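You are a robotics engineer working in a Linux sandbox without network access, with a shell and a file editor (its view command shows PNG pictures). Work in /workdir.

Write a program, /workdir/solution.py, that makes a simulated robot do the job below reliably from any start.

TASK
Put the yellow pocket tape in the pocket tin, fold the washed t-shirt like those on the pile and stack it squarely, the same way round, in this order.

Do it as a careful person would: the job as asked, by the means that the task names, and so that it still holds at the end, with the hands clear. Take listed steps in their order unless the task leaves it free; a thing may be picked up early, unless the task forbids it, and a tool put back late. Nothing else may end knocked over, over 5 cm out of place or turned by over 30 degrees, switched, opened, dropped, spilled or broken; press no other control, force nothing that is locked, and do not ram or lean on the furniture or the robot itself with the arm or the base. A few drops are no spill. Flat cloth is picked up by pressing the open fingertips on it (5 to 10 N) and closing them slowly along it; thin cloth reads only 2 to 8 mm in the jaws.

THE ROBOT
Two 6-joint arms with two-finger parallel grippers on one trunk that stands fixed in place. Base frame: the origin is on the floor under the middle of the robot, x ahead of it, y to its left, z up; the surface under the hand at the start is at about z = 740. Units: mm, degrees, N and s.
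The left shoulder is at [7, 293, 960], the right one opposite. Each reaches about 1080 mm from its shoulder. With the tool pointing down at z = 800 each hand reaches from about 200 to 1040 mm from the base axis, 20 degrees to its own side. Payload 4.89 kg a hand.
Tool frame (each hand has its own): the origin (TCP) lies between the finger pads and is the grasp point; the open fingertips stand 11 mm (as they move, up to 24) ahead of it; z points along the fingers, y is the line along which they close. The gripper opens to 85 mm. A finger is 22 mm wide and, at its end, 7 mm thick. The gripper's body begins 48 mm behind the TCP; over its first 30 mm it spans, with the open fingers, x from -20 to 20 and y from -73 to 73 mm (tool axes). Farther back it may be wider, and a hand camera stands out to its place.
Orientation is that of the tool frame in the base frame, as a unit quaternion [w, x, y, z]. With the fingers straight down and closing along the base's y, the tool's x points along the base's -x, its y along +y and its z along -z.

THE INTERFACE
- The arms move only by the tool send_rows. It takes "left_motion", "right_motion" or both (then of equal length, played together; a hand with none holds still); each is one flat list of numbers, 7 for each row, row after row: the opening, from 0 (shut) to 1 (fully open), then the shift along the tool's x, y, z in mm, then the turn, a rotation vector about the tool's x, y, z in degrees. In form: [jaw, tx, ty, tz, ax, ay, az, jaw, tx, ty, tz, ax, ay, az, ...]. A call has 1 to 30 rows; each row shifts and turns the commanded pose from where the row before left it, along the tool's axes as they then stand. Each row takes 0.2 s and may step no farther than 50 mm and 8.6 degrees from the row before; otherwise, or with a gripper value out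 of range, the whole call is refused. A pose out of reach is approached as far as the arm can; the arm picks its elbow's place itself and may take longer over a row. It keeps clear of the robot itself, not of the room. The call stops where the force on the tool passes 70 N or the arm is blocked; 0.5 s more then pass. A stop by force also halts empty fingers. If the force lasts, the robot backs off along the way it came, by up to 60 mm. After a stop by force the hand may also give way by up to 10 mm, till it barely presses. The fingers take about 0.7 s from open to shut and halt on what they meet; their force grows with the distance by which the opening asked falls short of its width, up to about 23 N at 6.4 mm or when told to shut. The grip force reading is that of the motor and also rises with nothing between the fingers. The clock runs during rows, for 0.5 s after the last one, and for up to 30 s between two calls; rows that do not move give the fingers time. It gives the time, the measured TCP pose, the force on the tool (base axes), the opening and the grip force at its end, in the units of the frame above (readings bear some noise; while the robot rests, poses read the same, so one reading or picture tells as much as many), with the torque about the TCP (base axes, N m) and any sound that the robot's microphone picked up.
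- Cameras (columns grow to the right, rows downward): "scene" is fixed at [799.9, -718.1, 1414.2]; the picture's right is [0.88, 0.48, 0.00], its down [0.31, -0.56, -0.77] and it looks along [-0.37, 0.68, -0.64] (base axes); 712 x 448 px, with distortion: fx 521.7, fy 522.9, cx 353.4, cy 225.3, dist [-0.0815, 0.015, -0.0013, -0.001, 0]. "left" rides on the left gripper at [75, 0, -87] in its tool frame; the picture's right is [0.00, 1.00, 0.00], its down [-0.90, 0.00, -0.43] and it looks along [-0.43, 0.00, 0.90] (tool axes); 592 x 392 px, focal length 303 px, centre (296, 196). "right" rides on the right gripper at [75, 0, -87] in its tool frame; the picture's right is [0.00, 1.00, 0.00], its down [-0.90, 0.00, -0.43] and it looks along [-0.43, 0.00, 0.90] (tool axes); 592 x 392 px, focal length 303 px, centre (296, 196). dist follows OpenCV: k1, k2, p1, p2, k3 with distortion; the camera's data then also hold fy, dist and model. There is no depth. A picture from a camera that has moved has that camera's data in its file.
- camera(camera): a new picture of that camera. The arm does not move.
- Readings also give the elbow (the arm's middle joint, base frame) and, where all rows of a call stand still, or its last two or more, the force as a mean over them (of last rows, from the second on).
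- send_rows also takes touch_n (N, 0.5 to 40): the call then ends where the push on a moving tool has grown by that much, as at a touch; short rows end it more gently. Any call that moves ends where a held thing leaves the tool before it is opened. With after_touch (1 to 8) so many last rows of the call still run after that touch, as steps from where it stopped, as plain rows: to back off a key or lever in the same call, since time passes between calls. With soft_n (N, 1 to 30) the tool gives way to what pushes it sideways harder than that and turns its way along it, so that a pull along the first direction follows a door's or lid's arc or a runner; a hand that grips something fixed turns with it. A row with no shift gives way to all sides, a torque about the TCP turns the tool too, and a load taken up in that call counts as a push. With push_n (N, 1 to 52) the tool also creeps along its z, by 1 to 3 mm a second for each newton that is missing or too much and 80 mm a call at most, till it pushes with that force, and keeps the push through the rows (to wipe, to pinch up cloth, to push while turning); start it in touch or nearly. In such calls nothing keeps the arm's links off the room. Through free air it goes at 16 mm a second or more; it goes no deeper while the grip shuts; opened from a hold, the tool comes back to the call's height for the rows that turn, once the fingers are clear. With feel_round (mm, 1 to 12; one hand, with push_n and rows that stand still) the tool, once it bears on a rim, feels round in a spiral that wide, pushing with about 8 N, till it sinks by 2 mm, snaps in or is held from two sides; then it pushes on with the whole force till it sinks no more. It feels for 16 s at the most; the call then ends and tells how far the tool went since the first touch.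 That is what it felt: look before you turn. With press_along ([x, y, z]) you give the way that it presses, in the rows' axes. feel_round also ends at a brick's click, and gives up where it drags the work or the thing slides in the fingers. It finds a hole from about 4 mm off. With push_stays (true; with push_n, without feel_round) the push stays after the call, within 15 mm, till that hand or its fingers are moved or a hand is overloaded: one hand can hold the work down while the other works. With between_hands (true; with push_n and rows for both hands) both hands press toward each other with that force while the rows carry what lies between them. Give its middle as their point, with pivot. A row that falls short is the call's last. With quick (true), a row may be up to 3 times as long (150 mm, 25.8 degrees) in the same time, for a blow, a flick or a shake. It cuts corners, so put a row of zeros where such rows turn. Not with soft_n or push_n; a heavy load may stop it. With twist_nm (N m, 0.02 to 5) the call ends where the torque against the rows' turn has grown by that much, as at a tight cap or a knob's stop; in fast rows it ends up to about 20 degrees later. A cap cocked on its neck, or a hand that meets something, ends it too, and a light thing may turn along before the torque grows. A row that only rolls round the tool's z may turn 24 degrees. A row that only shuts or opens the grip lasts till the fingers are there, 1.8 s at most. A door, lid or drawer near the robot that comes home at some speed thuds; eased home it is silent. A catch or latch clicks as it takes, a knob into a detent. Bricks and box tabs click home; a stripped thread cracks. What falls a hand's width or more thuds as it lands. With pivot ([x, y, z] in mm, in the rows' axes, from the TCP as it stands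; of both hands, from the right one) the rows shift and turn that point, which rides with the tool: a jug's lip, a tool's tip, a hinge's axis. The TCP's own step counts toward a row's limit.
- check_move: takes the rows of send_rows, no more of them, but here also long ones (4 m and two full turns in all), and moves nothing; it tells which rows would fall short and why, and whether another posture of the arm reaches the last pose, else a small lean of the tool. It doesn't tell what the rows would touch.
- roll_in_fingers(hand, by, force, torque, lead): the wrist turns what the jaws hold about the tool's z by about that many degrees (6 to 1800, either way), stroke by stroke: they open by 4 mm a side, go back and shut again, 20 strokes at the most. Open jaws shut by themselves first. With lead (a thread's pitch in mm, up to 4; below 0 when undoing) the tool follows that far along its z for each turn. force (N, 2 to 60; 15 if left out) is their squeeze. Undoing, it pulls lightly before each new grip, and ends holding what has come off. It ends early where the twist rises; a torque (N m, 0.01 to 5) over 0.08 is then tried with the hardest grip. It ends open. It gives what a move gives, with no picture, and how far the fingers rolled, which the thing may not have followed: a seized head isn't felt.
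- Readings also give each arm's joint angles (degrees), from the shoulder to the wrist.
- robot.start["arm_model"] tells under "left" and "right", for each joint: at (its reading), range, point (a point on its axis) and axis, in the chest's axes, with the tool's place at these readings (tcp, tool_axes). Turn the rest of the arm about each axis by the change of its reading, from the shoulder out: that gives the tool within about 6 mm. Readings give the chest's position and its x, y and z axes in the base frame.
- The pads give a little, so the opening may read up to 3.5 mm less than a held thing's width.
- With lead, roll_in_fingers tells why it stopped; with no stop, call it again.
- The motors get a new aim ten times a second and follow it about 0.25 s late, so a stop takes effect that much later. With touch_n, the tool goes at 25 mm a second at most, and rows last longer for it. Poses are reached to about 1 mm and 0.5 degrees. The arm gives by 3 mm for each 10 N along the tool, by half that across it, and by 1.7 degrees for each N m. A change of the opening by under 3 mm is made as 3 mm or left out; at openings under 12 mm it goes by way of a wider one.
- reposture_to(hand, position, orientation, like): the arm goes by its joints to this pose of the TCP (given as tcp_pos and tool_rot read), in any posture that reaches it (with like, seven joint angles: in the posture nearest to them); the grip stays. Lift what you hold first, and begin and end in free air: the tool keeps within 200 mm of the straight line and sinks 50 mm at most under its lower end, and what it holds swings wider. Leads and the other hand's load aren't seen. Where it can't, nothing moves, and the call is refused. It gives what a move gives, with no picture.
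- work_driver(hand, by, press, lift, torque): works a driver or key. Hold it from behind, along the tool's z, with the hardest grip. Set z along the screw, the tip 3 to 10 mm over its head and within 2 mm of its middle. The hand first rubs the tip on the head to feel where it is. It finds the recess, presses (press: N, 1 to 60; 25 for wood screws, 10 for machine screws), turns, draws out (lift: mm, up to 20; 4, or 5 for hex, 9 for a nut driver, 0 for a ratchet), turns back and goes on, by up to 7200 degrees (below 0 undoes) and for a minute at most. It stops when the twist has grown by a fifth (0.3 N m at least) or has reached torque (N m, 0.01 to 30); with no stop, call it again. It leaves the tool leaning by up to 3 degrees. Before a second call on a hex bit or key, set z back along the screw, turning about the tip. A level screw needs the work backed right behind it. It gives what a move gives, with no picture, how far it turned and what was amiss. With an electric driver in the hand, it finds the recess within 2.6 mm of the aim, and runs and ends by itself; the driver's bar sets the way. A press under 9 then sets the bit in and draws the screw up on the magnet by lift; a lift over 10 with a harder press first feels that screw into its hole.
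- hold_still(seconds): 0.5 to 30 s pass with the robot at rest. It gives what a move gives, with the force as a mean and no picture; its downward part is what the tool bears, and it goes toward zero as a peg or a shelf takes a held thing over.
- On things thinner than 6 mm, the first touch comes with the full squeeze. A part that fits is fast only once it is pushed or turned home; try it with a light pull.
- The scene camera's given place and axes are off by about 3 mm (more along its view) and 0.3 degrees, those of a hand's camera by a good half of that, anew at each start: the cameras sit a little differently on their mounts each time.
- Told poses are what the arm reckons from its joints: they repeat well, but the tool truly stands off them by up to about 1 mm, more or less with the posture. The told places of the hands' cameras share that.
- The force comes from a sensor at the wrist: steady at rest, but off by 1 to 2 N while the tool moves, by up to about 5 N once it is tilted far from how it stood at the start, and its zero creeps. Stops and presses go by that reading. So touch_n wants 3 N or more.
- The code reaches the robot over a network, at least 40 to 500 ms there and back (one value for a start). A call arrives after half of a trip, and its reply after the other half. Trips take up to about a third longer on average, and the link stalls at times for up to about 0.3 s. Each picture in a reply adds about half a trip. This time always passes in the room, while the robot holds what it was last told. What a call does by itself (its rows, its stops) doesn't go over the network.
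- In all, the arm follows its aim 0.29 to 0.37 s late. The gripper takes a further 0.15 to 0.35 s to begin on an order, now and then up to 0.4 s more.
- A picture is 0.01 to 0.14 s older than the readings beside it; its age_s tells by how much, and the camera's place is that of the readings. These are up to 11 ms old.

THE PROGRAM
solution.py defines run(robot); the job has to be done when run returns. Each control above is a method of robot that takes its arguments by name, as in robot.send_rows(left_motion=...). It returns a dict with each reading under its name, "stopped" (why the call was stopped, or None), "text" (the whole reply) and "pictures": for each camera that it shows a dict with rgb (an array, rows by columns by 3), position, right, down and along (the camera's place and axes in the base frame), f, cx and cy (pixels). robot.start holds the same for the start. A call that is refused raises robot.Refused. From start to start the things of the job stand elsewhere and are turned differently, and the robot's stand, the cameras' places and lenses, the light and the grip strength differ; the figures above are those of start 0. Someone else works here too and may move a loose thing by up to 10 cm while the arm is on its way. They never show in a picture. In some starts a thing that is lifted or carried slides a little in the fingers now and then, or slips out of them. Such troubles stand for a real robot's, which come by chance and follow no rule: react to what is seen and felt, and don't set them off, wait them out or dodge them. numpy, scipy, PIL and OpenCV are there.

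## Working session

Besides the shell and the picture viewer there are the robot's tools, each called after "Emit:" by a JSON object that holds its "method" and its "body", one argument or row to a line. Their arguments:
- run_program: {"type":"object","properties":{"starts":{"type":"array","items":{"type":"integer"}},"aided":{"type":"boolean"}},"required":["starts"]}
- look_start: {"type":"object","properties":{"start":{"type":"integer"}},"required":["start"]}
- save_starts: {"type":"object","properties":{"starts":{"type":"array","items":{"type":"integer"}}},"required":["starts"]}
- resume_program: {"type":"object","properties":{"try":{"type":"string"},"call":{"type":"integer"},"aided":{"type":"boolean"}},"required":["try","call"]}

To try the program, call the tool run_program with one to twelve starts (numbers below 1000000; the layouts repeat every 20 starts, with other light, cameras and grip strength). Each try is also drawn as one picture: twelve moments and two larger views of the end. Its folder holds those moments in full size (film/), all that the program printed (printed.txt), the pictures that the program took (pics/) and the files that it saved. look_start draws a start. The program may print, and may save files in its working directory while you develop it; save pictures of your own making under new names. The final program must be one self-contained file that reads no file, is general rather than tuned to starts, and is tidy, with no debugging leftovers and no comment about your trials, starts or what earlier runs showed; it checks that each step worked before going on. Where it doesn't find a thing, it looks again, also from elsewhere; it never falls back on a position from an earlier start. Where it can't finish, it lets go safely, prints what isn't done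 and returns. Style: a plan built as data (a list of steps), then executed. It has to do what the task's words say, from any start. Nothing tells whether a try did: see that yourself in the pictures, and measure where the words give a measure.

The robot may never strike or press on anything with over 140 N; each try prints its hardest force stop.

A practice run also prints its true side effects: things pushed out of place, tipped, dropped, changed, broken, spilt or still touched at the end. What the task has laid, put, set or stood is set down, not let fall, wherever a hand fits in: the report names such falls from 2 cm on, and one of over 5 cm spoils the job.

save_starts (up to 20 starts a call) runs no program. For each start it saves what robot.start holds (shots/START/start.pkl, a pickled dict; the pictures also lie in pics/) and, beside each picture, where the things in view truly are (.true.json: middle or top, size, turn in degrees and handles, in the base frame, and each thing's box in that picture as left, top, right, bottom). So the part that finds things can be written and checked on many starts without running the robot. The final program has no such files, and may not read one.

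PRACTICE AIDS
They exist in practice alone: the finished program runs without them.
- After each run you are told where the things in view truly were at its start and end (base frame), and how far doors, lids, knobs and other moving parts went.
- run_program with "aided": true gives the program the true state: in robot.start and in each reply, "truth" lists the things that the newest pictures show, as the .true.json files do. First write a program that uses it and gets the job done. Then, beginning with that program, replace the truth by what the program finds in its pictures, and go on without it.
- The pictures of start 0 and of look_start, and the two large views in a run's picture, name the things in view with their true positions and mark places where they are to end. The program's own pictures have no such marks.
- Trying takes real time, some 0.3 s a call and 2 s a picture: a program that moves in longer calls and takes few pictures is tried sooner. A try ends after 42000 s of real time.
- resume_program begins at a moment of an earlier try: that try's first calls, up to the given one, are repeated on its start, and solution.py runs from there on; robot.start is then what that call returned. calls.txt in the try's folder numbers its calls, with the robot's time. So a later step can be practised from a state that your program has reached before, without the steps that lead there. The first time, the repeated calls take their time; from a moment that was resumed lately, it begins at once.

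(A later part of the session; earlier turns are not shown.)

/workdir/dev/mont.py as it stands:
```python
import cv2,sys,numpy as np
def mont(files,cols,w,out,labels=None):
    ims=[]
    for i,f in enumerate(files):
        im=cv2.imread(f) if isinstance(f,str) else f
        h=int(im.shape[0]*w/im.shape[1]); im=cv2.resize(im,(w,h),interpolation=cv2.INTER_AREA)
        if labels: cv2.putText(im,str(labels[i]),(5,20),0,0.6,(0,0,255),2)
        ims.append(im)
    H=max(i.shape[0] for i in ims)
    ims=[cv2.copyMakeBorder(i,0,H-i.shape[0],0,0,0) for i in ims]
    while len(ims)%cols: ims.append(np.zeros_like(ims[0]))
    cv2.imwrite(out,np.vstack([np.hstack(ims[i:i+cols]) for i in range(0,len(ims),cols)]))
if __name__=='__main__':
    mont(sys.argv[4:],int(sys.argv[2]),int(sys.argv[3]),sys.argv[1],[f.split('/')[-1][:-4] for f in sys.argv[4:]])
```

View /workdir/dev/m_right.png

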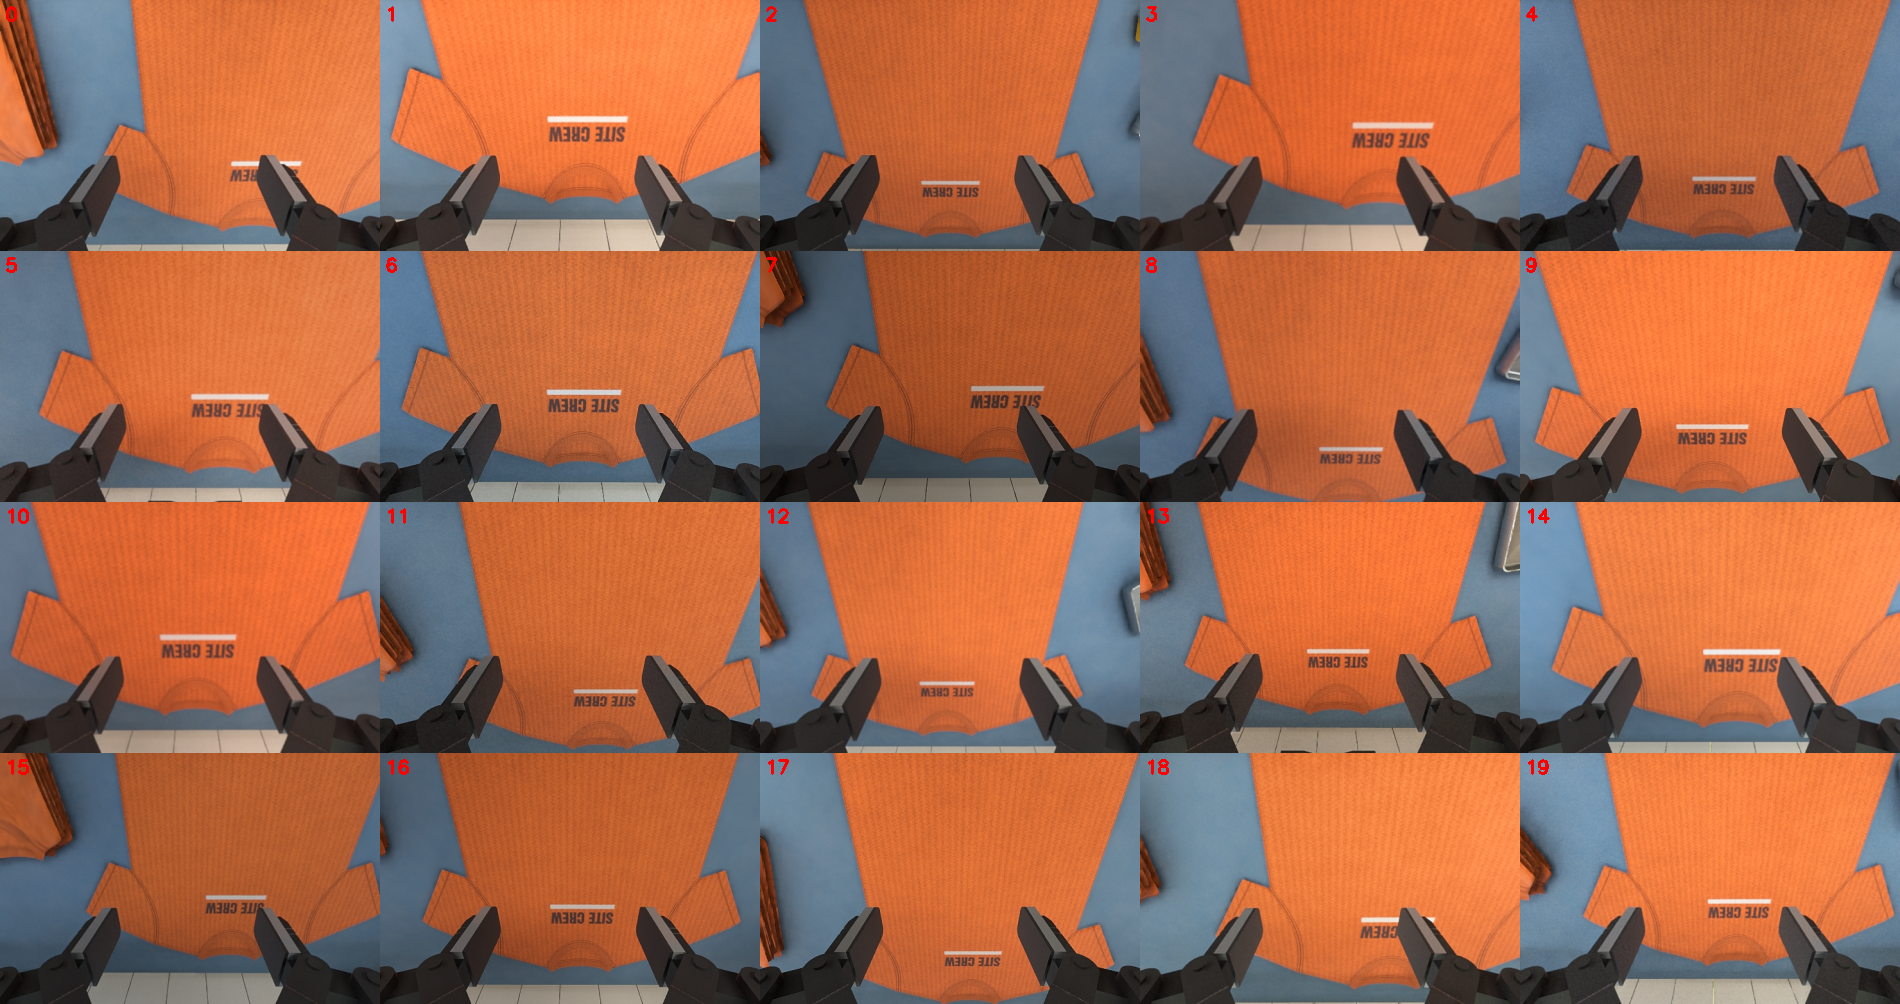

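```bash
cd /workdir; cat > dev/lib.py <<'E'
import numpy as np, cv2, time, pickle
from scipy.spatial.transform import Rotation as Rot, Slerp

DOWN = Rot.from_quat([0, 1, 0, 0])
def quat(q): return Rot.from_quat([q[1], q[2], q[3], q[0]])
def wxyz(r):
    q = r.as_quat(); return [float(q[3]), float(q[0]), float(q[1]), float(q[2])]
def down(yaw=0, lean=0, toward=0):
    """fingers down, turned by yaw about z, then fingertips swung by lean toward the azimuth"""
    a = np.radians(toward)
    return Rot.from_rotvec(np.radians(lean) * np.array([np.sin(a), -np.cos(a), 0])) * Rot.from_euler('z', yaw, degrees=True) * DOWN

class Bot:
    def __init__(s, robot):
        s.r = robot; s.last = dict(robot.start); s.n = 0
        s.jaw = {h: min(1.0, robot.start[h + '_grip_width'] / 85) for h in ('left', 'right')}
        for h in s.jaw:
            if s.jaw[h] < 0.15: s.jaw[h] = 0.0
    def pos(s, h): return np.array(s.last[h + '_tcp_pos'], float)
    def rot(s, h): return quat(s.last[h + '_tool_rot'])
    def force(s, h): return np.array(s.last[h + '_force'], float)
    def take(s, rep):
        s.last.update(rep); return rep
    def say(s, tag=''):
        L = s.last
        print(tag, 't=%.1f' % L['time'], L['stopped'], *['| %s %s F%s w%.1f g%.1f' % (h[0], L[h + '_tcp_pos'], L[h + '_force'], L[h + '_grip_width'], L[h + '_finger_force']) for h in ('left', 'right')])
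    def rows(s, h, poses):
        p, R = s.pos(h), s.rot(h); out = []
        for q, Q, j in poses:
            out += [float(j), *R.inv().apply(q - p), *(R.inv() * Q).as_rotvec(degrees=True)]
            p, R = q, Q
        return [round(float(v), 3) for v in out]
    def play(s, paths, **kw):
        n = max(len(v) for v in paths.values()); rep = None
        paths = {h: v + [v[-1]] * (n - len(v)) for h, v in paths.items()}
        for i in range(0, n, 30):
            rep = s.take(s.r.send_rows(**{h + '_motion': s.rows(h, v[i:i + 30]) for h, v in paths.items()}, **kw))
            for h, v in paths.items(): s.jaw[h] = v[i:i + 30][-1][2]
            if rep['stopped']: break
        return rep
    def go(s, step=40, turn=7.5, hold=0, **kw):
        """left=/right= list of (pos, rot, jaw) waypoints; None keeps"""
        W = {h: kw.pop(h) for h in ('left', 'right') if h in kw}
        W = {h: (w if isinstance(w, list) else [w]) for h, w in W.items()}
        cur = {h: (s.pos(h), s.rot(h), s.jaw[h]) for h in W}; paths = {h: [] for h in W}
        for k in range(max(len(w) for w in W.values())):
            nxt = {}; n = 1
            for h, w in W.items():
                t = tuple(w[min(k, len(w) - 1)]) + (None, None)
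                nxt[h] = (cur[h][0] if t[0] is None else np.array(t[0], float), cur[h][1] if t[1] is None else t[1], cur[h][2] if t[2] is None else t[2])
                n = max(n, int(np.ceil(np.linalg.norm(nxt[h][0] - cur[h][0]) / step)), int(np.ceil(np.degrees((cur[h][1].inv() * nxt[h][1]).magnitude()) / turn)))
            for h in W:
                rv = (cur[h][1].inv() * nxt[h][1]).as_rotvec()
                for i in range(1, n + 1):
                    u = i / n
                    paths[h].append((cur[h][0] + u * (nxt[h][0] - cur[h][0]), cur[h][1] * Rot.from_rotvec(u * rv), cur[h][2] + u * (nxt[h][2] - cur[h][2])))
            cur = nxt
        for h in W: paths[h] += [paths[h][-1]] * hold
        return s.play(paths, **kw)
    def still(s, jaws, **kw):
        return s.play({h: [(s.pos(h), s.rot(h), j) for j in js] for h, js in jaws.items()}, **kw)
    def pic(s, cam):
        rep = s.r.camera(camera=cam)
        if 'truth' in rep: s.last['truth'] = rep['truth']
        return rep['pictures'][cam]
    def truth(s, name):
        return [t for t in s.last.get('truth', []) if name in t['name'] and 'centre' in t]
E
cat > dev/mk.sh <<'E'
#!/bin/bash
cat /workdir/dev/lib.py "$@" > /workdir/solution.py
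E
chmod +x dev/mk.sh
cat > dev/e1.py <<'E'

def run(robot):
    b = Bot(robot)
    print(b.last['truth'])
    sh = b.truth('washed')[0]; cx, cy = sh['centre'][:2]
    t0 = time.time()
    rep = b.go(right=([cx - 60, cy - 545, 1100], down(0, 25.5, 180)), left=([500, 330, 1150], down(0, 25.5, 180)))
    print(time.time() - t0, rep.keys(), rep['text'], list(rep['pictures']))
    b.pic('right'); b.pic('left'); print(b.last['truth'])
    b.go(right=([cx - 60, cy - 545, 950], down(0, 25.5, 180))); b.say()
    b.pic('right')
    b.go(right=([cx - 60, cy - 200, 850], down(-90, 35, -90))); b.say()
    b.pic('right')
    b.go(right=([cx - 60, cy - 200, 1100], down(0, 25.5, 180))); b.say()
    b.go(right=([cx - 60, cy, 1250], down(0, 25.5, 180))); b.say()
    b.pic('right'); b.pic('scene')
    print(robot.check_move(left_motion=b.rows('left', [(np.array([800, -300, 800.]), down(), 1)]))['text'])
    print(time.time() - t0)
E
dev/mk.sh dev/e1.py
```

```text
(no output)
```

Emit:
{"method": "run_program", "body": {
  "starts": [0],
  "aided": true
}}

```text
start 0: the program ran to its end; ended at 20 s after 12 calls; force stops 0; side effects: none; picture: runs/002_start0/film.png
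truly, at the start (base frame, mm): yellow pocket tape middle [393.0, -2.0, 753.0], turned -92.0 degrees; pocket tin top [586.0, 75.0, 743.0], turned -58.0 degrees; washed orange crew t-shirt middle [605.0, -340.0, 742.0], its own corners (two of the hem, then the upper outer ends) [[238.0, -91.0, 742.0], [238.0, -589.0, 742.0], [788.0, -702.0, 741.0], [787.0, 22.0, 741.0]], the middle of its top edge [919.0, -340.0, 742.0], 100% lying open; pocket tin middle [586.0, 75.0, 754.0], turned 32.0 degrees; folded orange crew t-shirt middle [518.0, -887.0, 789.0], turned -93.0 degrees
truly, at the end (base frame, mm): yellow pocket tape middle [393.0, -2.0, 753.0], turned -92.0 degrees; pocket tin top [586.0, 75.0, 743.0], turned -58.0 degrees; washed orange crew t-shirt middle [605.0, -340.0, 742.0], its own corners (two of the hem, then the upper outer ends) [[238.0, -91.0, 742.0], [238.0, -589.0, 742.0], [788.0, -702.0, 741.0], [787.0, 22.0, 741.0]], the middle of its top edge [919.0, -340.0, 742.0], 100% lying open
ol's z of", 'chest position', 'chest axes', 'truth', 'pictures']) time: 2.9
left_tcp_pos: [499.9, 329.7, 1149.4]
left_tool_rot: [-0.218, 0.002, 0.976, -0.003]
left_force: [-0.4, 0.0, 0.0]
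left_torque: [-0.02, -0.06, 0.0]
left_grip_width: 85.1
left_finger_force: 0.0
left_joint angles: [-4.7, 7.1, 0.0, 78.7, 60.6, 91.8, -4.5]
left_elbow: [112.9, 417.0, 1381.9]
right_tcp_pos: [544.3, -885.7, 1099.9]
right_tool_rot: [-0.218, 0.001, 0.976, 0.0]
right_force: [1.2, -0.3, -0.7]
right_torque: [0.03, 0.23, -0.02]
right_grip_width: 85.1
right_finger_force: 0.0
right_joint angles: [-48.7, 36.5, 0.0, 46.6, 65.9, 108.6, -45.8]
right_elbow: [232.0, -605.0, 1301.9]
left joints allow a turn about the tool's z of: [170.0, -180.0]
right joints allow a turn about the tool's z of: [220.0, -130.0]
chest position: [0.1, 0.1, 960.0]
chest axes: [[1.0, 0.0001, 0.0], [-0.0001, 1.0, 0.0], [0.0, 0.0, 1.0]] []
[{'name': 'yellow pocket tape', 'centre': [393.0, -2.0, 753.0], 'size': [52.0, 52.0, 26.0], 'yaw': -92.0, 'tilt': 0, 'foot_top_z': [740.0, 766.0]}, {'name': 'pocket tin', 'top': [586.0, 75.0, 743.0], 'size': [90.0, 120.0], 'yaw': -58.0}, {'name': 'washed orange crew t-shirt', 'centre': [605.0, -340.0, 742.0], 'corners': [[238.0, -91.0, 742.0], [238.0, -589.0, 742.0], [778.0, -712.0, 742.0], [778.0, 32.0, 742.0]], 'top_z': 747.0, 'own_corners': [[238.0, -91.0, 742.0], [238.0, -589.0, 742.0], [788.0, -702.0, 741.0], [787.0, 22.0, 741.0]], 'lies_open': 1.0, 'neck': [919.0, -340.0, 742.0]}, {'name': 'folded orange crew t-shirt', 'centre': [518.0, -887.0, 789.0], 'size': [286.0, 372.0, 20.0], 'yaw': -93.0, 'tilt': 0, 'foot_top_z': [779.0, 799.0]}, {'name': 'folded orange crew t-shirt', 'centre': [528.0, -896.0, 769.0], 'size': [286.0, 372.0, 20.0], 'yaw': -92.0, 'tilt': 0, 'foot_top_z': [756.0, 781.0]}]
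 t=6.0 None | l [499.9, 329.8, 1149.5] F[0.1, 0.4, -0.3] w85.1 g0.1 | r [544.5, -883.6, 949.6] F[1.6, 0.1, -0.4] w85.1 g0.1
 t=10.6 None | l [499.8, 330.1, 1149.5] F[-0.2, -0.3, 0.0] w85.1 g0.1 | r [546.4, -540.9, 849.8] F[-0.1, -0.1, -3.0] w85.1 g0.2
 t=15.2 None | l [499.9, 329.8, 1149.6] F[0.1, 0.3, -0.4] w85.1 g0.0 | r [545.1, -540.9, 1099.6] F[1.2, 0.5, -1.3] w85.1 g0.0
 t=17.9 None | l [499.8, 329.9, 1149.6] F[0.1, 0.0, -0.1] w85.1 g0.1 | r [545.8, -339.6, 1250.1] F[1.4, -0.8, -1.3] w85.1 g0.1
left hand would fall short: row 1 (row 1: joint 3 at its end (1 is at the shoulder); short by 168.0 mm and 6.0 degrees; no clear posture reaches the last pose from here)
70.40395760536194
```

```bash
cd /workdir; ls -R runs/002_start0; cat runs/002_start0/calls.txt | cut -c1-200; python3 dev/mont.py dev/a.png 3 640 runs/002_start0/pics/*.png
```

```text
runs/002_start0:
calls.txt
film
film.png
pics
printed.txt
solution.py

runs/002_start0/film:
00_0s.png
01_0s.png
02_6s.png
03_6s.png
04_6s.png
05_15s.png
06_15s.png
07_19s.png
08_19s.png
09_19s.png
10_20s.png
11_20s.png

runs/002_start0/pics:
000_left.json
000_left.png
000_right.json
000_right.png
000_scene.json
000_scene.png
002_right.json
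002_right.png
003_left.json
003_left.png
006_right.json
006_right.png
008_right.json
008_right.png
012_right.json
012_right.png
013_scene.json
013_scene.png
1 2.9 s send_rows
2 3.3 s camera
3 3.9 s camera
4 6.0 s send_rows
5 6.4 s camera
6 10.6 s send_rows
7 11.0 s camera
8 15.2 s send_rows
9 17.9 s send_rows
10 18.3 s camera
11 18.9 s camera
12 19.5 s check_move
```

View /workdir/dev/a.png

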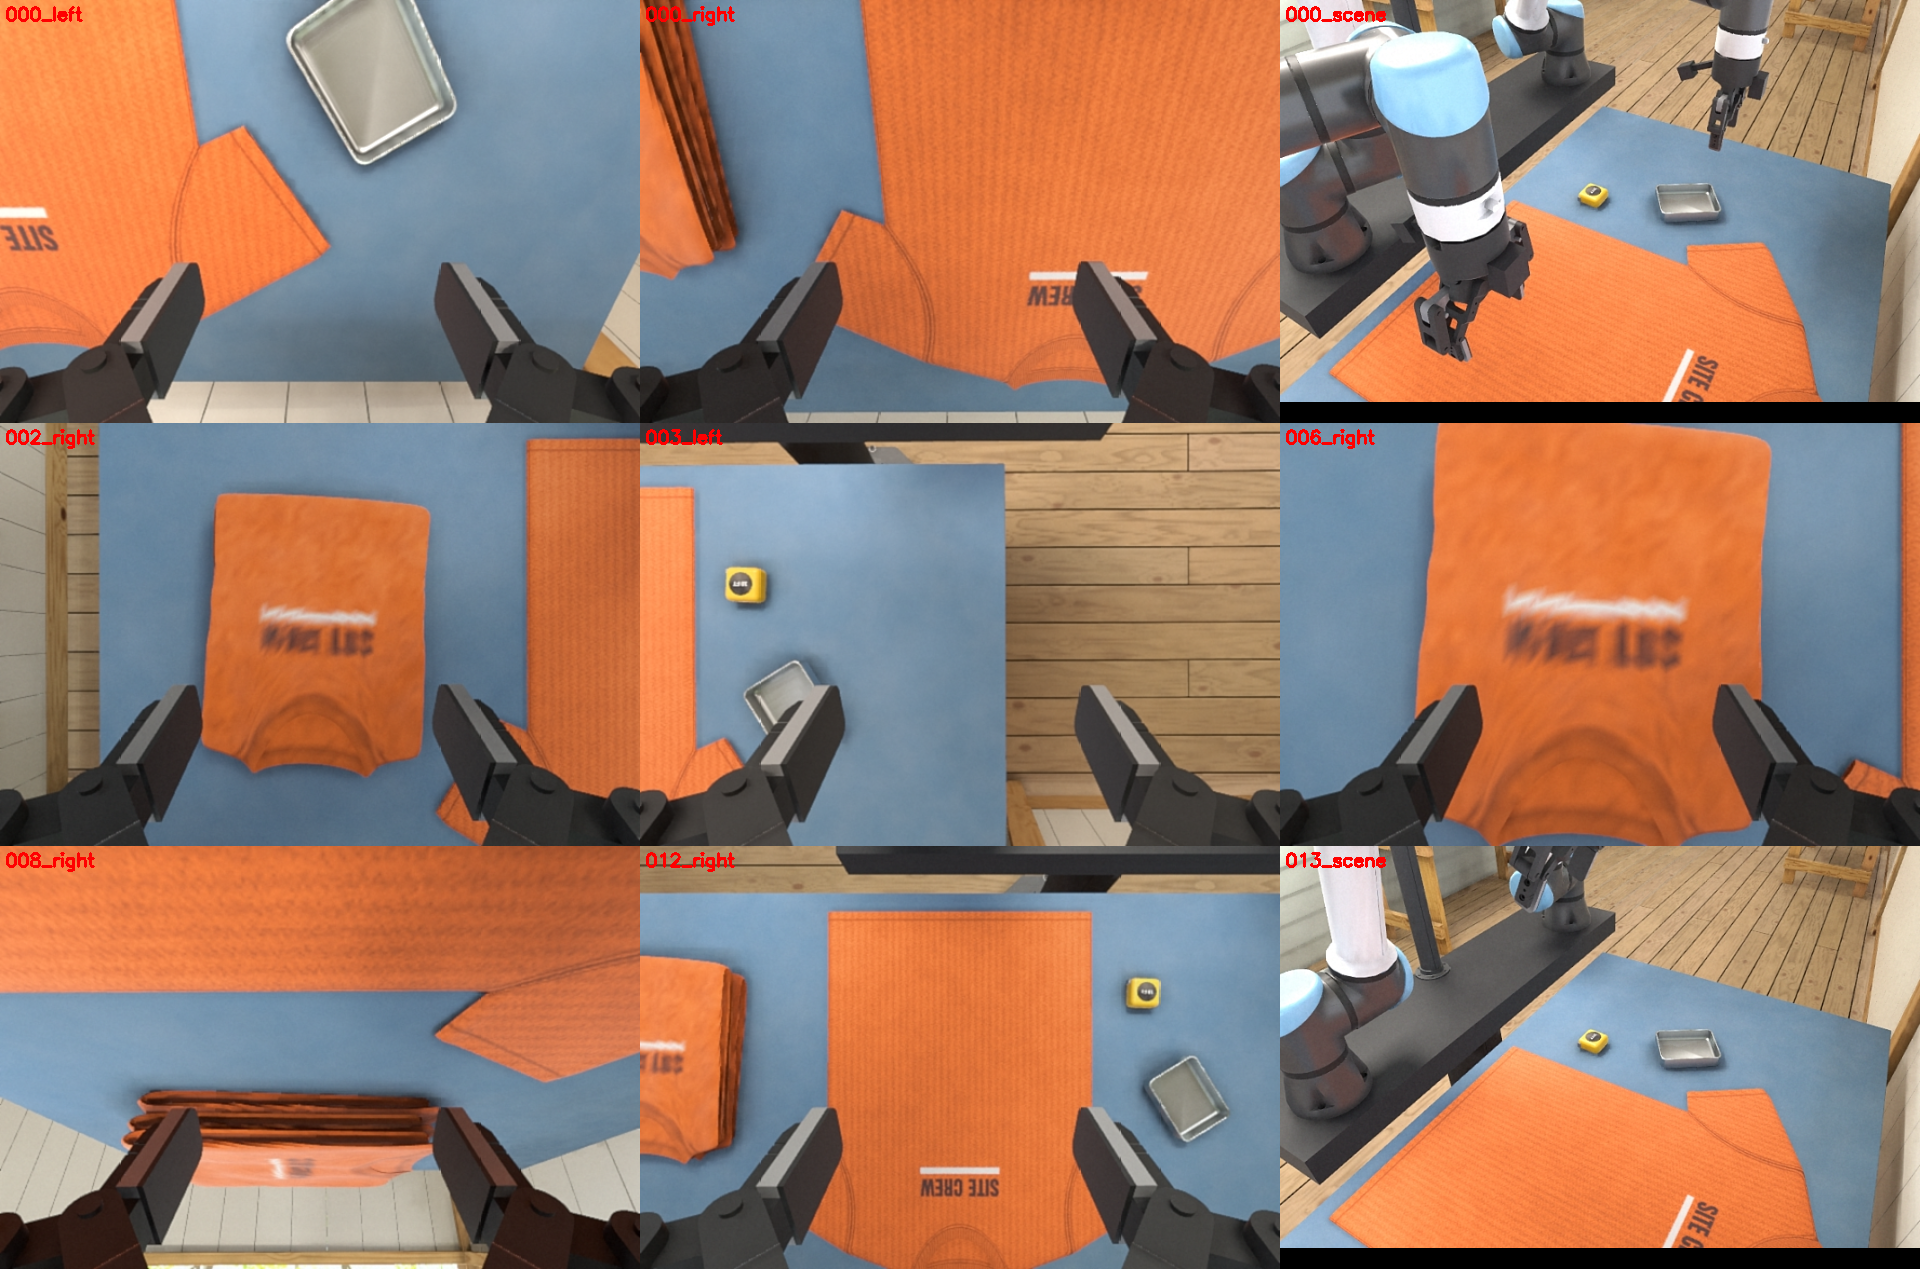

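View /workdir/runs/002_start0/film.png

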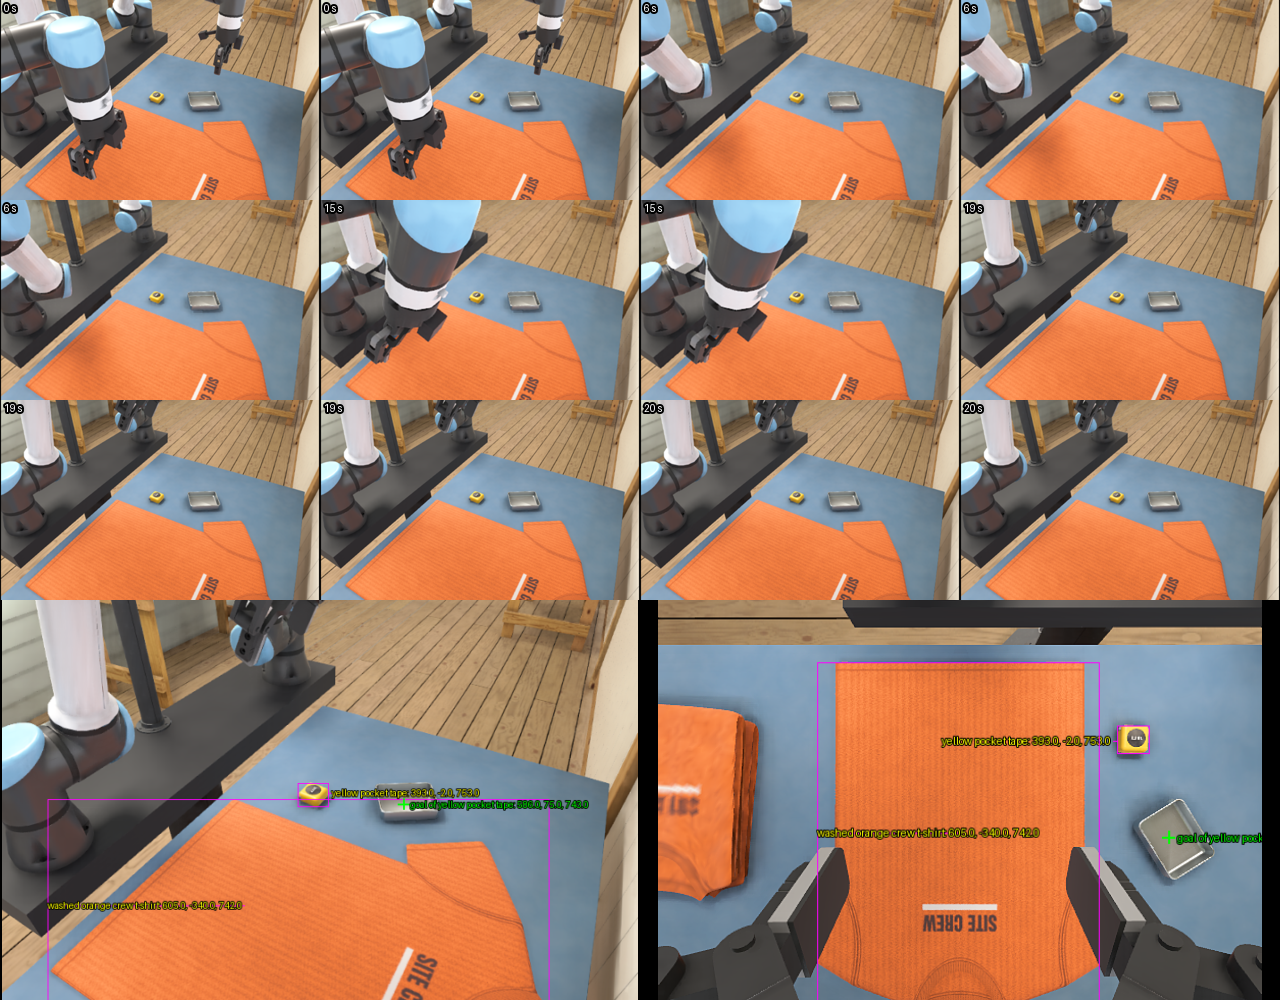

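```bash
cd /workdir; cat >> dev/lib.py <<'E'
    def look(s, h, eye, at, jaw=None):
        """put the hand's camera at eye looking at a point, picture upright (camera above the fingers)"""
        eye, at = np.array(eye, float), np.array(at, float)
        al = (at - eye) / np.linalg.norm(at - eye); rt = np.cross(al, [0, 0, 1]); rt /= np.linalg.norm(rt); dn = np.cross(al, rt)
        C = np.array([[0, 1, 0], [-0.903, 0, -0.43], [-0.43, 0, 0.903]]).T
        R = Rot.from_matrix(np.array([rt, dn, al]).T @ C.T)
        return (eye - R.apply([75, 0, -87]), R, jaw)
    def pinch(s, spots, opening=0.5, z=740, push=7, nrows=10):
        """spots: hand -> (xy, rot)"""
        ahead = 11 + 13 * np.sqrt(max(0, 1 - opening ** 2))
        s.go(**{h: (np.r_[p[:2], z + 6] - R.apply([0, 0, ahead + 4]), R, opening) for h, (p, R) in spots.items()}, step=30)
        s.say('above')
        for h in spots:
            s.go(**{h: (s.pos(h) + s.rot(h).apply([0, 0, 25]),)}, step=3, touch_n=4); s.say('touch')
        for h in spots:
            s.still({h: [opening] * 3 + list(np.linspace(opening, 0, nrows)) + [0] * 3}, push_n=push); s.say('shut')
E
cat > dev/e2.py <<'E'

def run(robot):
    b = Bot(robot)
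    sh = b.truth('washed')[0]; cx, cy = sh['centre'][:2]
    t0 = time.time()
    y = cy - 143
    hem = cx - 367
    b.go(right=([hem + 640, y, 850], down(0), .5), left=([hem + 25, -100, 950], down(0), .5)); b.say()
    b.go(left=([hem + 25, y, 850], down(0), .5)); b.say()
    b.pic('right'); b.pic('left')
    b.pinch({'right': ([hem + 640, y], down(0)), 'left': ([hem + 25, y], down(0))})
    print(time.time() - t0)
    b.pic('right'); b.pic('left')
    def both(d, **k):
        b.go(right=(b.pos('right') + d,), left=(b.pos('left') + d,), **k); b.say(); print(time.time() - t0); b.pic('scene'); print(b.truth('washed'))
    both([0, 5, 50], step=20)
    b.pic('right'); b.pic('left')
    both([0, 50, 100], step=20)
    both([0, 110, 110], step=20)
    both([0, -40, -60], step=20)
    both([0, -60, -100], step=20)
    both([0, -65, -95], step=20)
    b.pic('right'); b.pic('left')
    b.still({'left': [.5] * 5, 'right': [.5] * 5})
    both([0, 0, 100])
    b.go(right=([cx - 60, cy, 1250], down(0, 25.5, 180), 1), left=([400, 200, 1000],)); b.say()
    b.pic('right'); b.pic('scene')
    print(time.time() - t0)
E
dev/mk.sh dev/e2.py
```

```text
(no output)
```

Emit:
{"method": "run_program", "body": {
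  "starts": [10],
  "aided": true
}}

```text
start 10: the program ran to its end; ended at 53 s after 33 calls; force stops 0; side effects: none; picture: runs/003_start10/film.png
truly, at the start (base frame, mm): yellow pocket tape middle [383.0, 127.0, 753.0], turned -125.0 degrees; pocket tin top [539.0, 259.0, 743.0], turned -118.0 degrees; washed orange crew t-shirt middle [655.0, -240.0, 742.0], its own corners (two of the hem, then the upper outer ends) [[288.0, 9.0, 742.0], [288.0, -489.0, 742.0], [837.0, -602.0, 741.0], [837.0, 122.0, 741.0]], the middle of its top edge [968.0, -240.0, 742.0], 100% lying open; pocket tin middle [539.0, 259.0, 754.0], turned -28.0 degrees
truly, at the end (base frame, mm): yellow pocket tape middle [383.0, 127.0, 753.0], turned -125.0 degrees; pocket tin top [539.0, 259.0, 743.0], turned -118.0 degrees; washed orange crew t-shirt middle [658.0, -244.0, 742.0], its own corners (two of the hem, then the upper outer ends) [[293.0, 9.0, 742.0], [288.0, -488.0, 742.0], [837.0, -602.0, 741.0], [843.0, 115.0, 741.0]], the middle of its top edge [970.0, -249.0, 742.0], 100% lying open; pocket tin middle [539.0, 259.0, 754.0], turned -28.0 degrees
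6
[{'name': 'washed orange crew t-shirt', 'centre': [655.0, -240.0, 742.0], 'corners': [[288.0, 9.0, 742.0], [288.0, -489.0, 742.0], [828.0, -612.0, 742.0], [828.0, 132.0, 742.0]], 'top_z': 746.0, 'own_corners': [[288.0, 9.0, 742.0], [288.0, -489.0, 742.0], [837.0, -602.0, 741.0], [837.0, 122.0, 741.0]], 'lies_open': 1.0, 'neck': [968.0, -240.0, 742.0]}]
 t=34.7 None | l [312.3, -123.7, 1008.7] F[0.0, 0.4, -0.2] w0.0 g21.0 | r [925.9, -298.7, 930.5] F[-0.1, 0.4, 0.8] w0.0 g21.4
123.98400211334229
[{'name': 'washed orange crew t-shirt', 'centre': [655.0, -240.0, 742.0], 'corners': [[288.0, 9.0, 742.0], [288.0, -489.0, 742.0], [828.0, -612.0, 742.0], [828.0, 132.0, 742.0]], 'top_z': 746.0, 'own_corners': [[288.0, 9.0, 742.0], [288.0, -489.0, 742.0], [837.0, -602.0, 741.0], [837.0, 122.0, 741.0]], 'lies_open': 1.0, 'neck': [968.0, -240.0, 742.0]}]
 t=37.4 None | l [311.8, -183.9, 909.0] F[-0.5, 0.1, 0.8] w0.0 g21.0 | r [926.2, -358.6, 830.3] F[-0.1, 0.1, 0.5] w0.0 g21.3
131.93633103370667
[{'name': 'washed orange crew t-shirt', 'centre': [655.0, -240.0, 742.0], 'corners': [[288.0, 9.0, 742.0], [288.0, -489.0, 742.0], [828.0, -612.0, 742.0], [828.0, 132.0, 742.0]], 'top_z': 746.0, 'own_corners': [[288.0, 9.0, 742.0], [288.0, -489.0, 742.0], [837.0, -602.0, 741.0], [837.0, 122.0, 741.0]], 'lies_open': 1.0, 'neck': [968.0, -240.0, 742.0]}]
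 t=39.9 None | l [311.9, -228.0, 845.1] F[-0.3, 0.7, 0.1] w0.0 g20.9 | r [927.8, -409.9, 765.3] F[-1.5, 7.1, 24.9] w0.0 g21.1
151.64338994026184
[{'name': 'washed orange crew t-shirt', 'centre': [657.0, -243.0, 742.0], 'corners': [[293.0, 9.0, 742.0], [288.0, -488.0, 742.0], [828.0, -612.0, 741.0], [833.0, 126.0, 742.0]], 'top_z': 746.0, 'own_corners': [[293.0, 9.0, 742.0], [288.0, -488.0, 742.0], [837.0, -602.0, 741.0], [843.0, 116.0, 741.0]], 'lies_open': 1.0, 'neck': [970.0, -248.0, 742.0]}]
 t=47.1 None | l [312.9, -228.0, 945.3] F[0.2, 0.1, -0.4] w42.9 g0.0 | r [926.0, -411.9, 850.8] F[-0.1, 0.1, -0.4] w41.9 g0.0
295.85749435424805
[{'name': 'washed orange crew t-shirt', 'centre': [658.0, -244.0, 742.0], 'corners': [[293.0, 9.0, 742.0], [288.0, -488.0, 742.0], [828.0, -612.0, 741.0], [834.0, 125.0, 742.0]], 'top_z': 746.0, 'own_corners': [[293.0, 9.0, 742.0], [288.0, -488.0, 742.0], [837.0, -602.0, 741.0], [843.0, 115.0, 741.0]], 'lies_open': 1.0, 'neck': [970.0, -249.0, 742.0]}]
 t=51.4 None | l [398.7, 200.1, 999.4] F[0.4, 0.0, -0.1] w42.9 g0.0 | r [596.1, -238.7, 1248.9] F[-0.3, 1.4, 0.1] w85.1 g0.1
308.66408038139343
```

```bash
cd /workdir; grep -v "^\[" runs/003_start10/printed.txt; python3 dev/mont.py dev/a.png 4 480 $(ls runs/003_start10/pics/*.png | tail -n +4)
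```

```text
 t=3.6 None | l [312.7, -100.2, 950.2] F[-0.2, 0.6, 0.2] w41.9 g0.1 | r [928.5, -382.6, 851.2] F[-0.4, -0.1, 0.2] w42.9 g0.1
 t=5.4 None | l [312.6, -221.1, 906.6] F[-0.1, 0.4, 0.2] w41.9 g0.1 | r [928.5, -382.9, 851.3] F[-0.3, -0.4, 0.4] w42.9 g0.0
above t=8.7 None | l [312.7, -220.7, 906.9] F[-0.4, 0.3, 0.1] w41.9 g0.0 | r [927.7, -383.4, 840.1] F[0.1, 0.2, 0.2] w42.9 g0.1
touch t=11.5 None | l [312.6, -220.7, 906.9] F[0.1, 0.4, 0.3] w41.9 g0.1 | r [928.0, -382.9, 815.3] F[0.0, -0.2, 0.7] w42.9 g0.0
touch t=14.2 None | l [313.0, -221.1, 882.0] F[-0.6, 0.7, 0.5] w41.9 g0.1 | r [928.1, -382.9, 815.4] F[0.0, -0.2, 0.5] w42.9 g0.1
shut t=18.7 None | l [313.0, -221.1, 882.1] F[-0.6, 0.4, 0.7] w41.9 g0.0 | r [928.2, -382.8, 772.9] F[0.2, -0.2, 0.8] w0.0 g21.0
shut t=23.3 None | l [313.0, -220.9, 836.2] F[-0.1, -0.2, 0.2] w0.0 g20.8 | r [928.2, -382.8, 772.9] F[0.3, -0.2, 0.7] w0.0 g21.3
79.88223004341125
 t=25.8 None | l [312.3, -215.8, 885.5] F[0.2, 0.6, 0.0] w0.0 g21.1 | r [928.0, -377.9, 822.3] F[-0.1, 0.0, 0.3] w0.0 g20.8
92.69531536102295
 t=29.7 None | l [312.3, -165.7, 986.4] F[-0.1, 0.2, -0.3] w0.0 g20.7 | r [927.7, -327.5, 921.7] F[0.1, -0.4, 0.0] w0.0 g20.6
107.49703931808472
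 t=32.4 None | l [312.9, -83.5, 1069.5] F[0.0, 0.6, -0.4] w0.0 g20.6 | r [926.8, -258.3, 990.6] F[0.1, -0.1, 0.1] w0.0 g20.5
116.60256576538086
 t=34.7 None | l [312.3, -123.7, 1008.7] F[0.0, 0.4, -0.2] w0.0 g21.0 | r [925.9, -298.7, 930.5] F[-0.1, 0.4, 0.8] w0.0 g21.4
123.98400211334229
 t=37.4 None | l [311.8, -183.9, 909.0] F[-0.5, 0.1, 0.8] w0.0 g21.0 | r [926.2, -358.6, 830.3] F[-0.1, 0.1, 0.5] w0.0 g21.3
131.93633103370667
 t=39.9 None | l [311.9, -228.0, 845.1] F[-0.3, 0.7, 0.1] w0.0 g20.9 | r [927.8, -409.9, 765.3] F[-1.5, 7.1, 24.9] w0.0 g21.1
151.64338994026184
 t=47.1 None | l [312.9, -228.0, 945.3] F[0.2, 0.1, -0.4] w42.9 g0.0 | r [926.0, -411.9, 850.8] F[-0.1, 0.1, -0.4] w41.9 g0.0
295.85749435424805
 t=51.4 None | l [398.7, 200.1, 999.4] F[0.4, 0.0, -0.1] w42.9 g0.0 | r [596.1, -238.7, 1248.9] F[-0.3, 1.4, 0.1] w85.1 g0.1
308.66408038139343
```

View /workdir/dev/a.png

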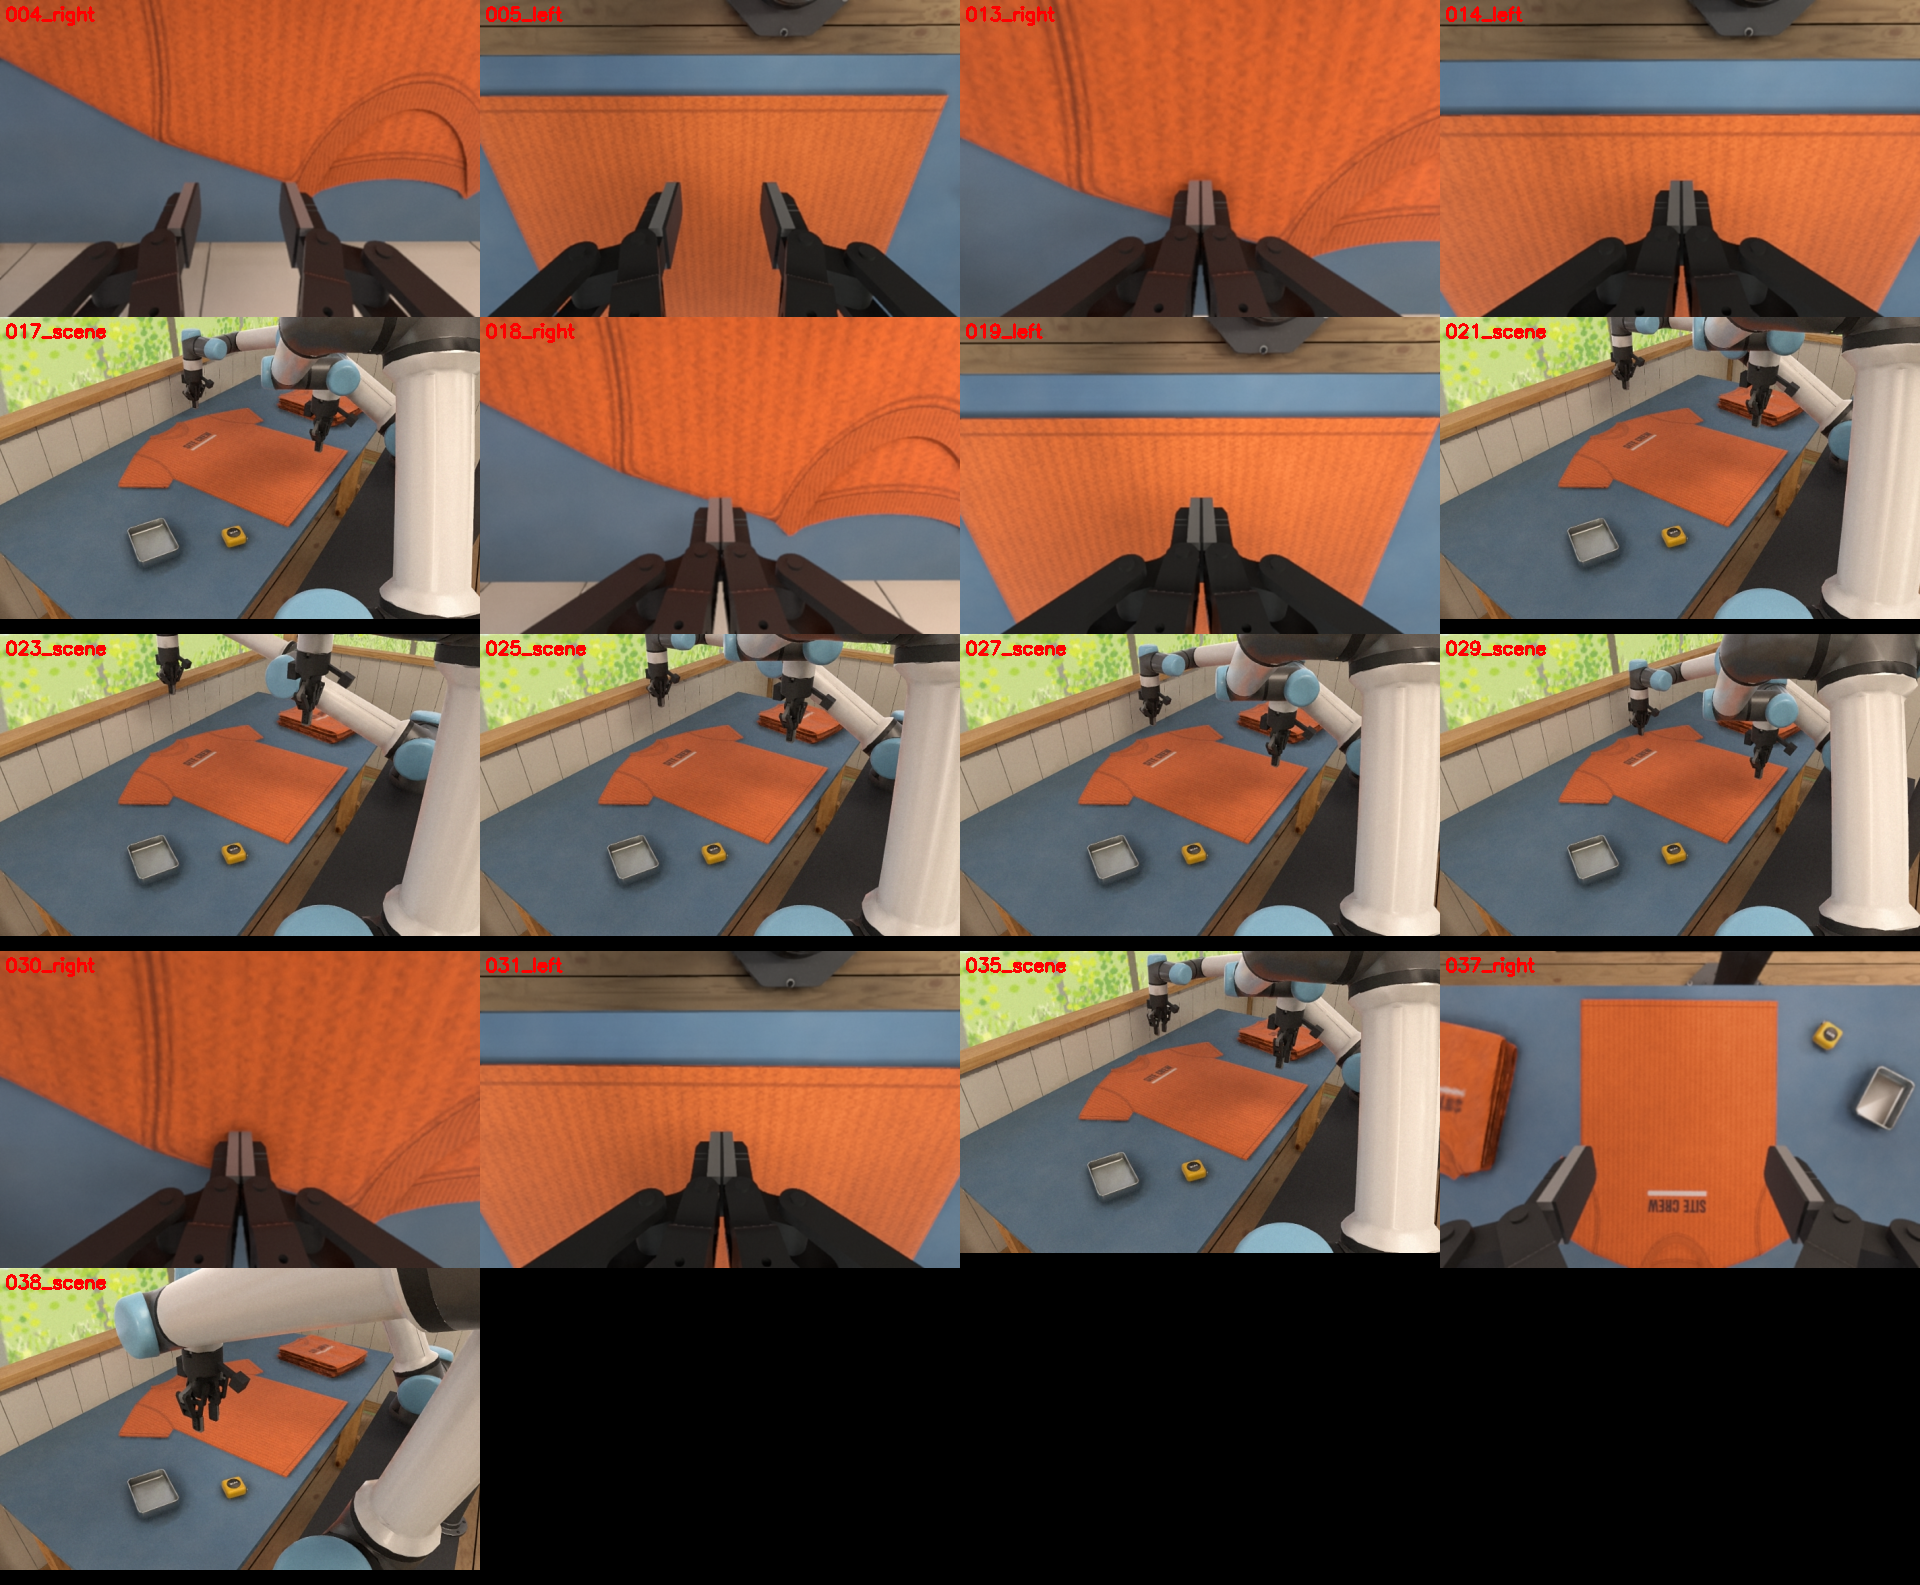

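```bash
cd /workdir; cat > dev/e3.py <<'E'

def run(robot):
    b = Bot(robot)
    t0 = time.time()
    def chk(tag, **W):
        rep = robot.check_move(**{h + '_motion': b.rows(h, [(np.array(p, float), R, 1) for p, R in w]) for h, w in W.items()})
        print(tag, rep['text'].replace('\n', ' / '), [k for k in rep if k not in ('text', 'stopped', 'pictures')])
    rep = b.go(right=([928, -383, 850], down(0), .5), left=([313, -100, 950], down(0), .5)); b.say()
    chk('a', left=[([313, -383, 850], down())])
    chk('b', right=[([928, -383, 765], down())])
    rep = b.go(left=([313, -383, 850], down(0), .5)); print(rep['text'])
    b.pic('scene')
    chk('c', right=[([928, -383, 765], down())])
    rep = b.go(right=([600, -800, 950], down(0), .5)); print(rep['text'])
    chk('d', left=[([313, -383, 850], down())])
    chk('e', left=[([250, -383, 770], down())])
    chk('f', left=[([250, -483, 770], down(0, 25, -90))])
    chk('g', left=[([400, -483, 770], down(0, 25, -90))])
    print(time.time() - t0)
E
dev/mk.sh dev/e3.py
```

```text
(no output)
```

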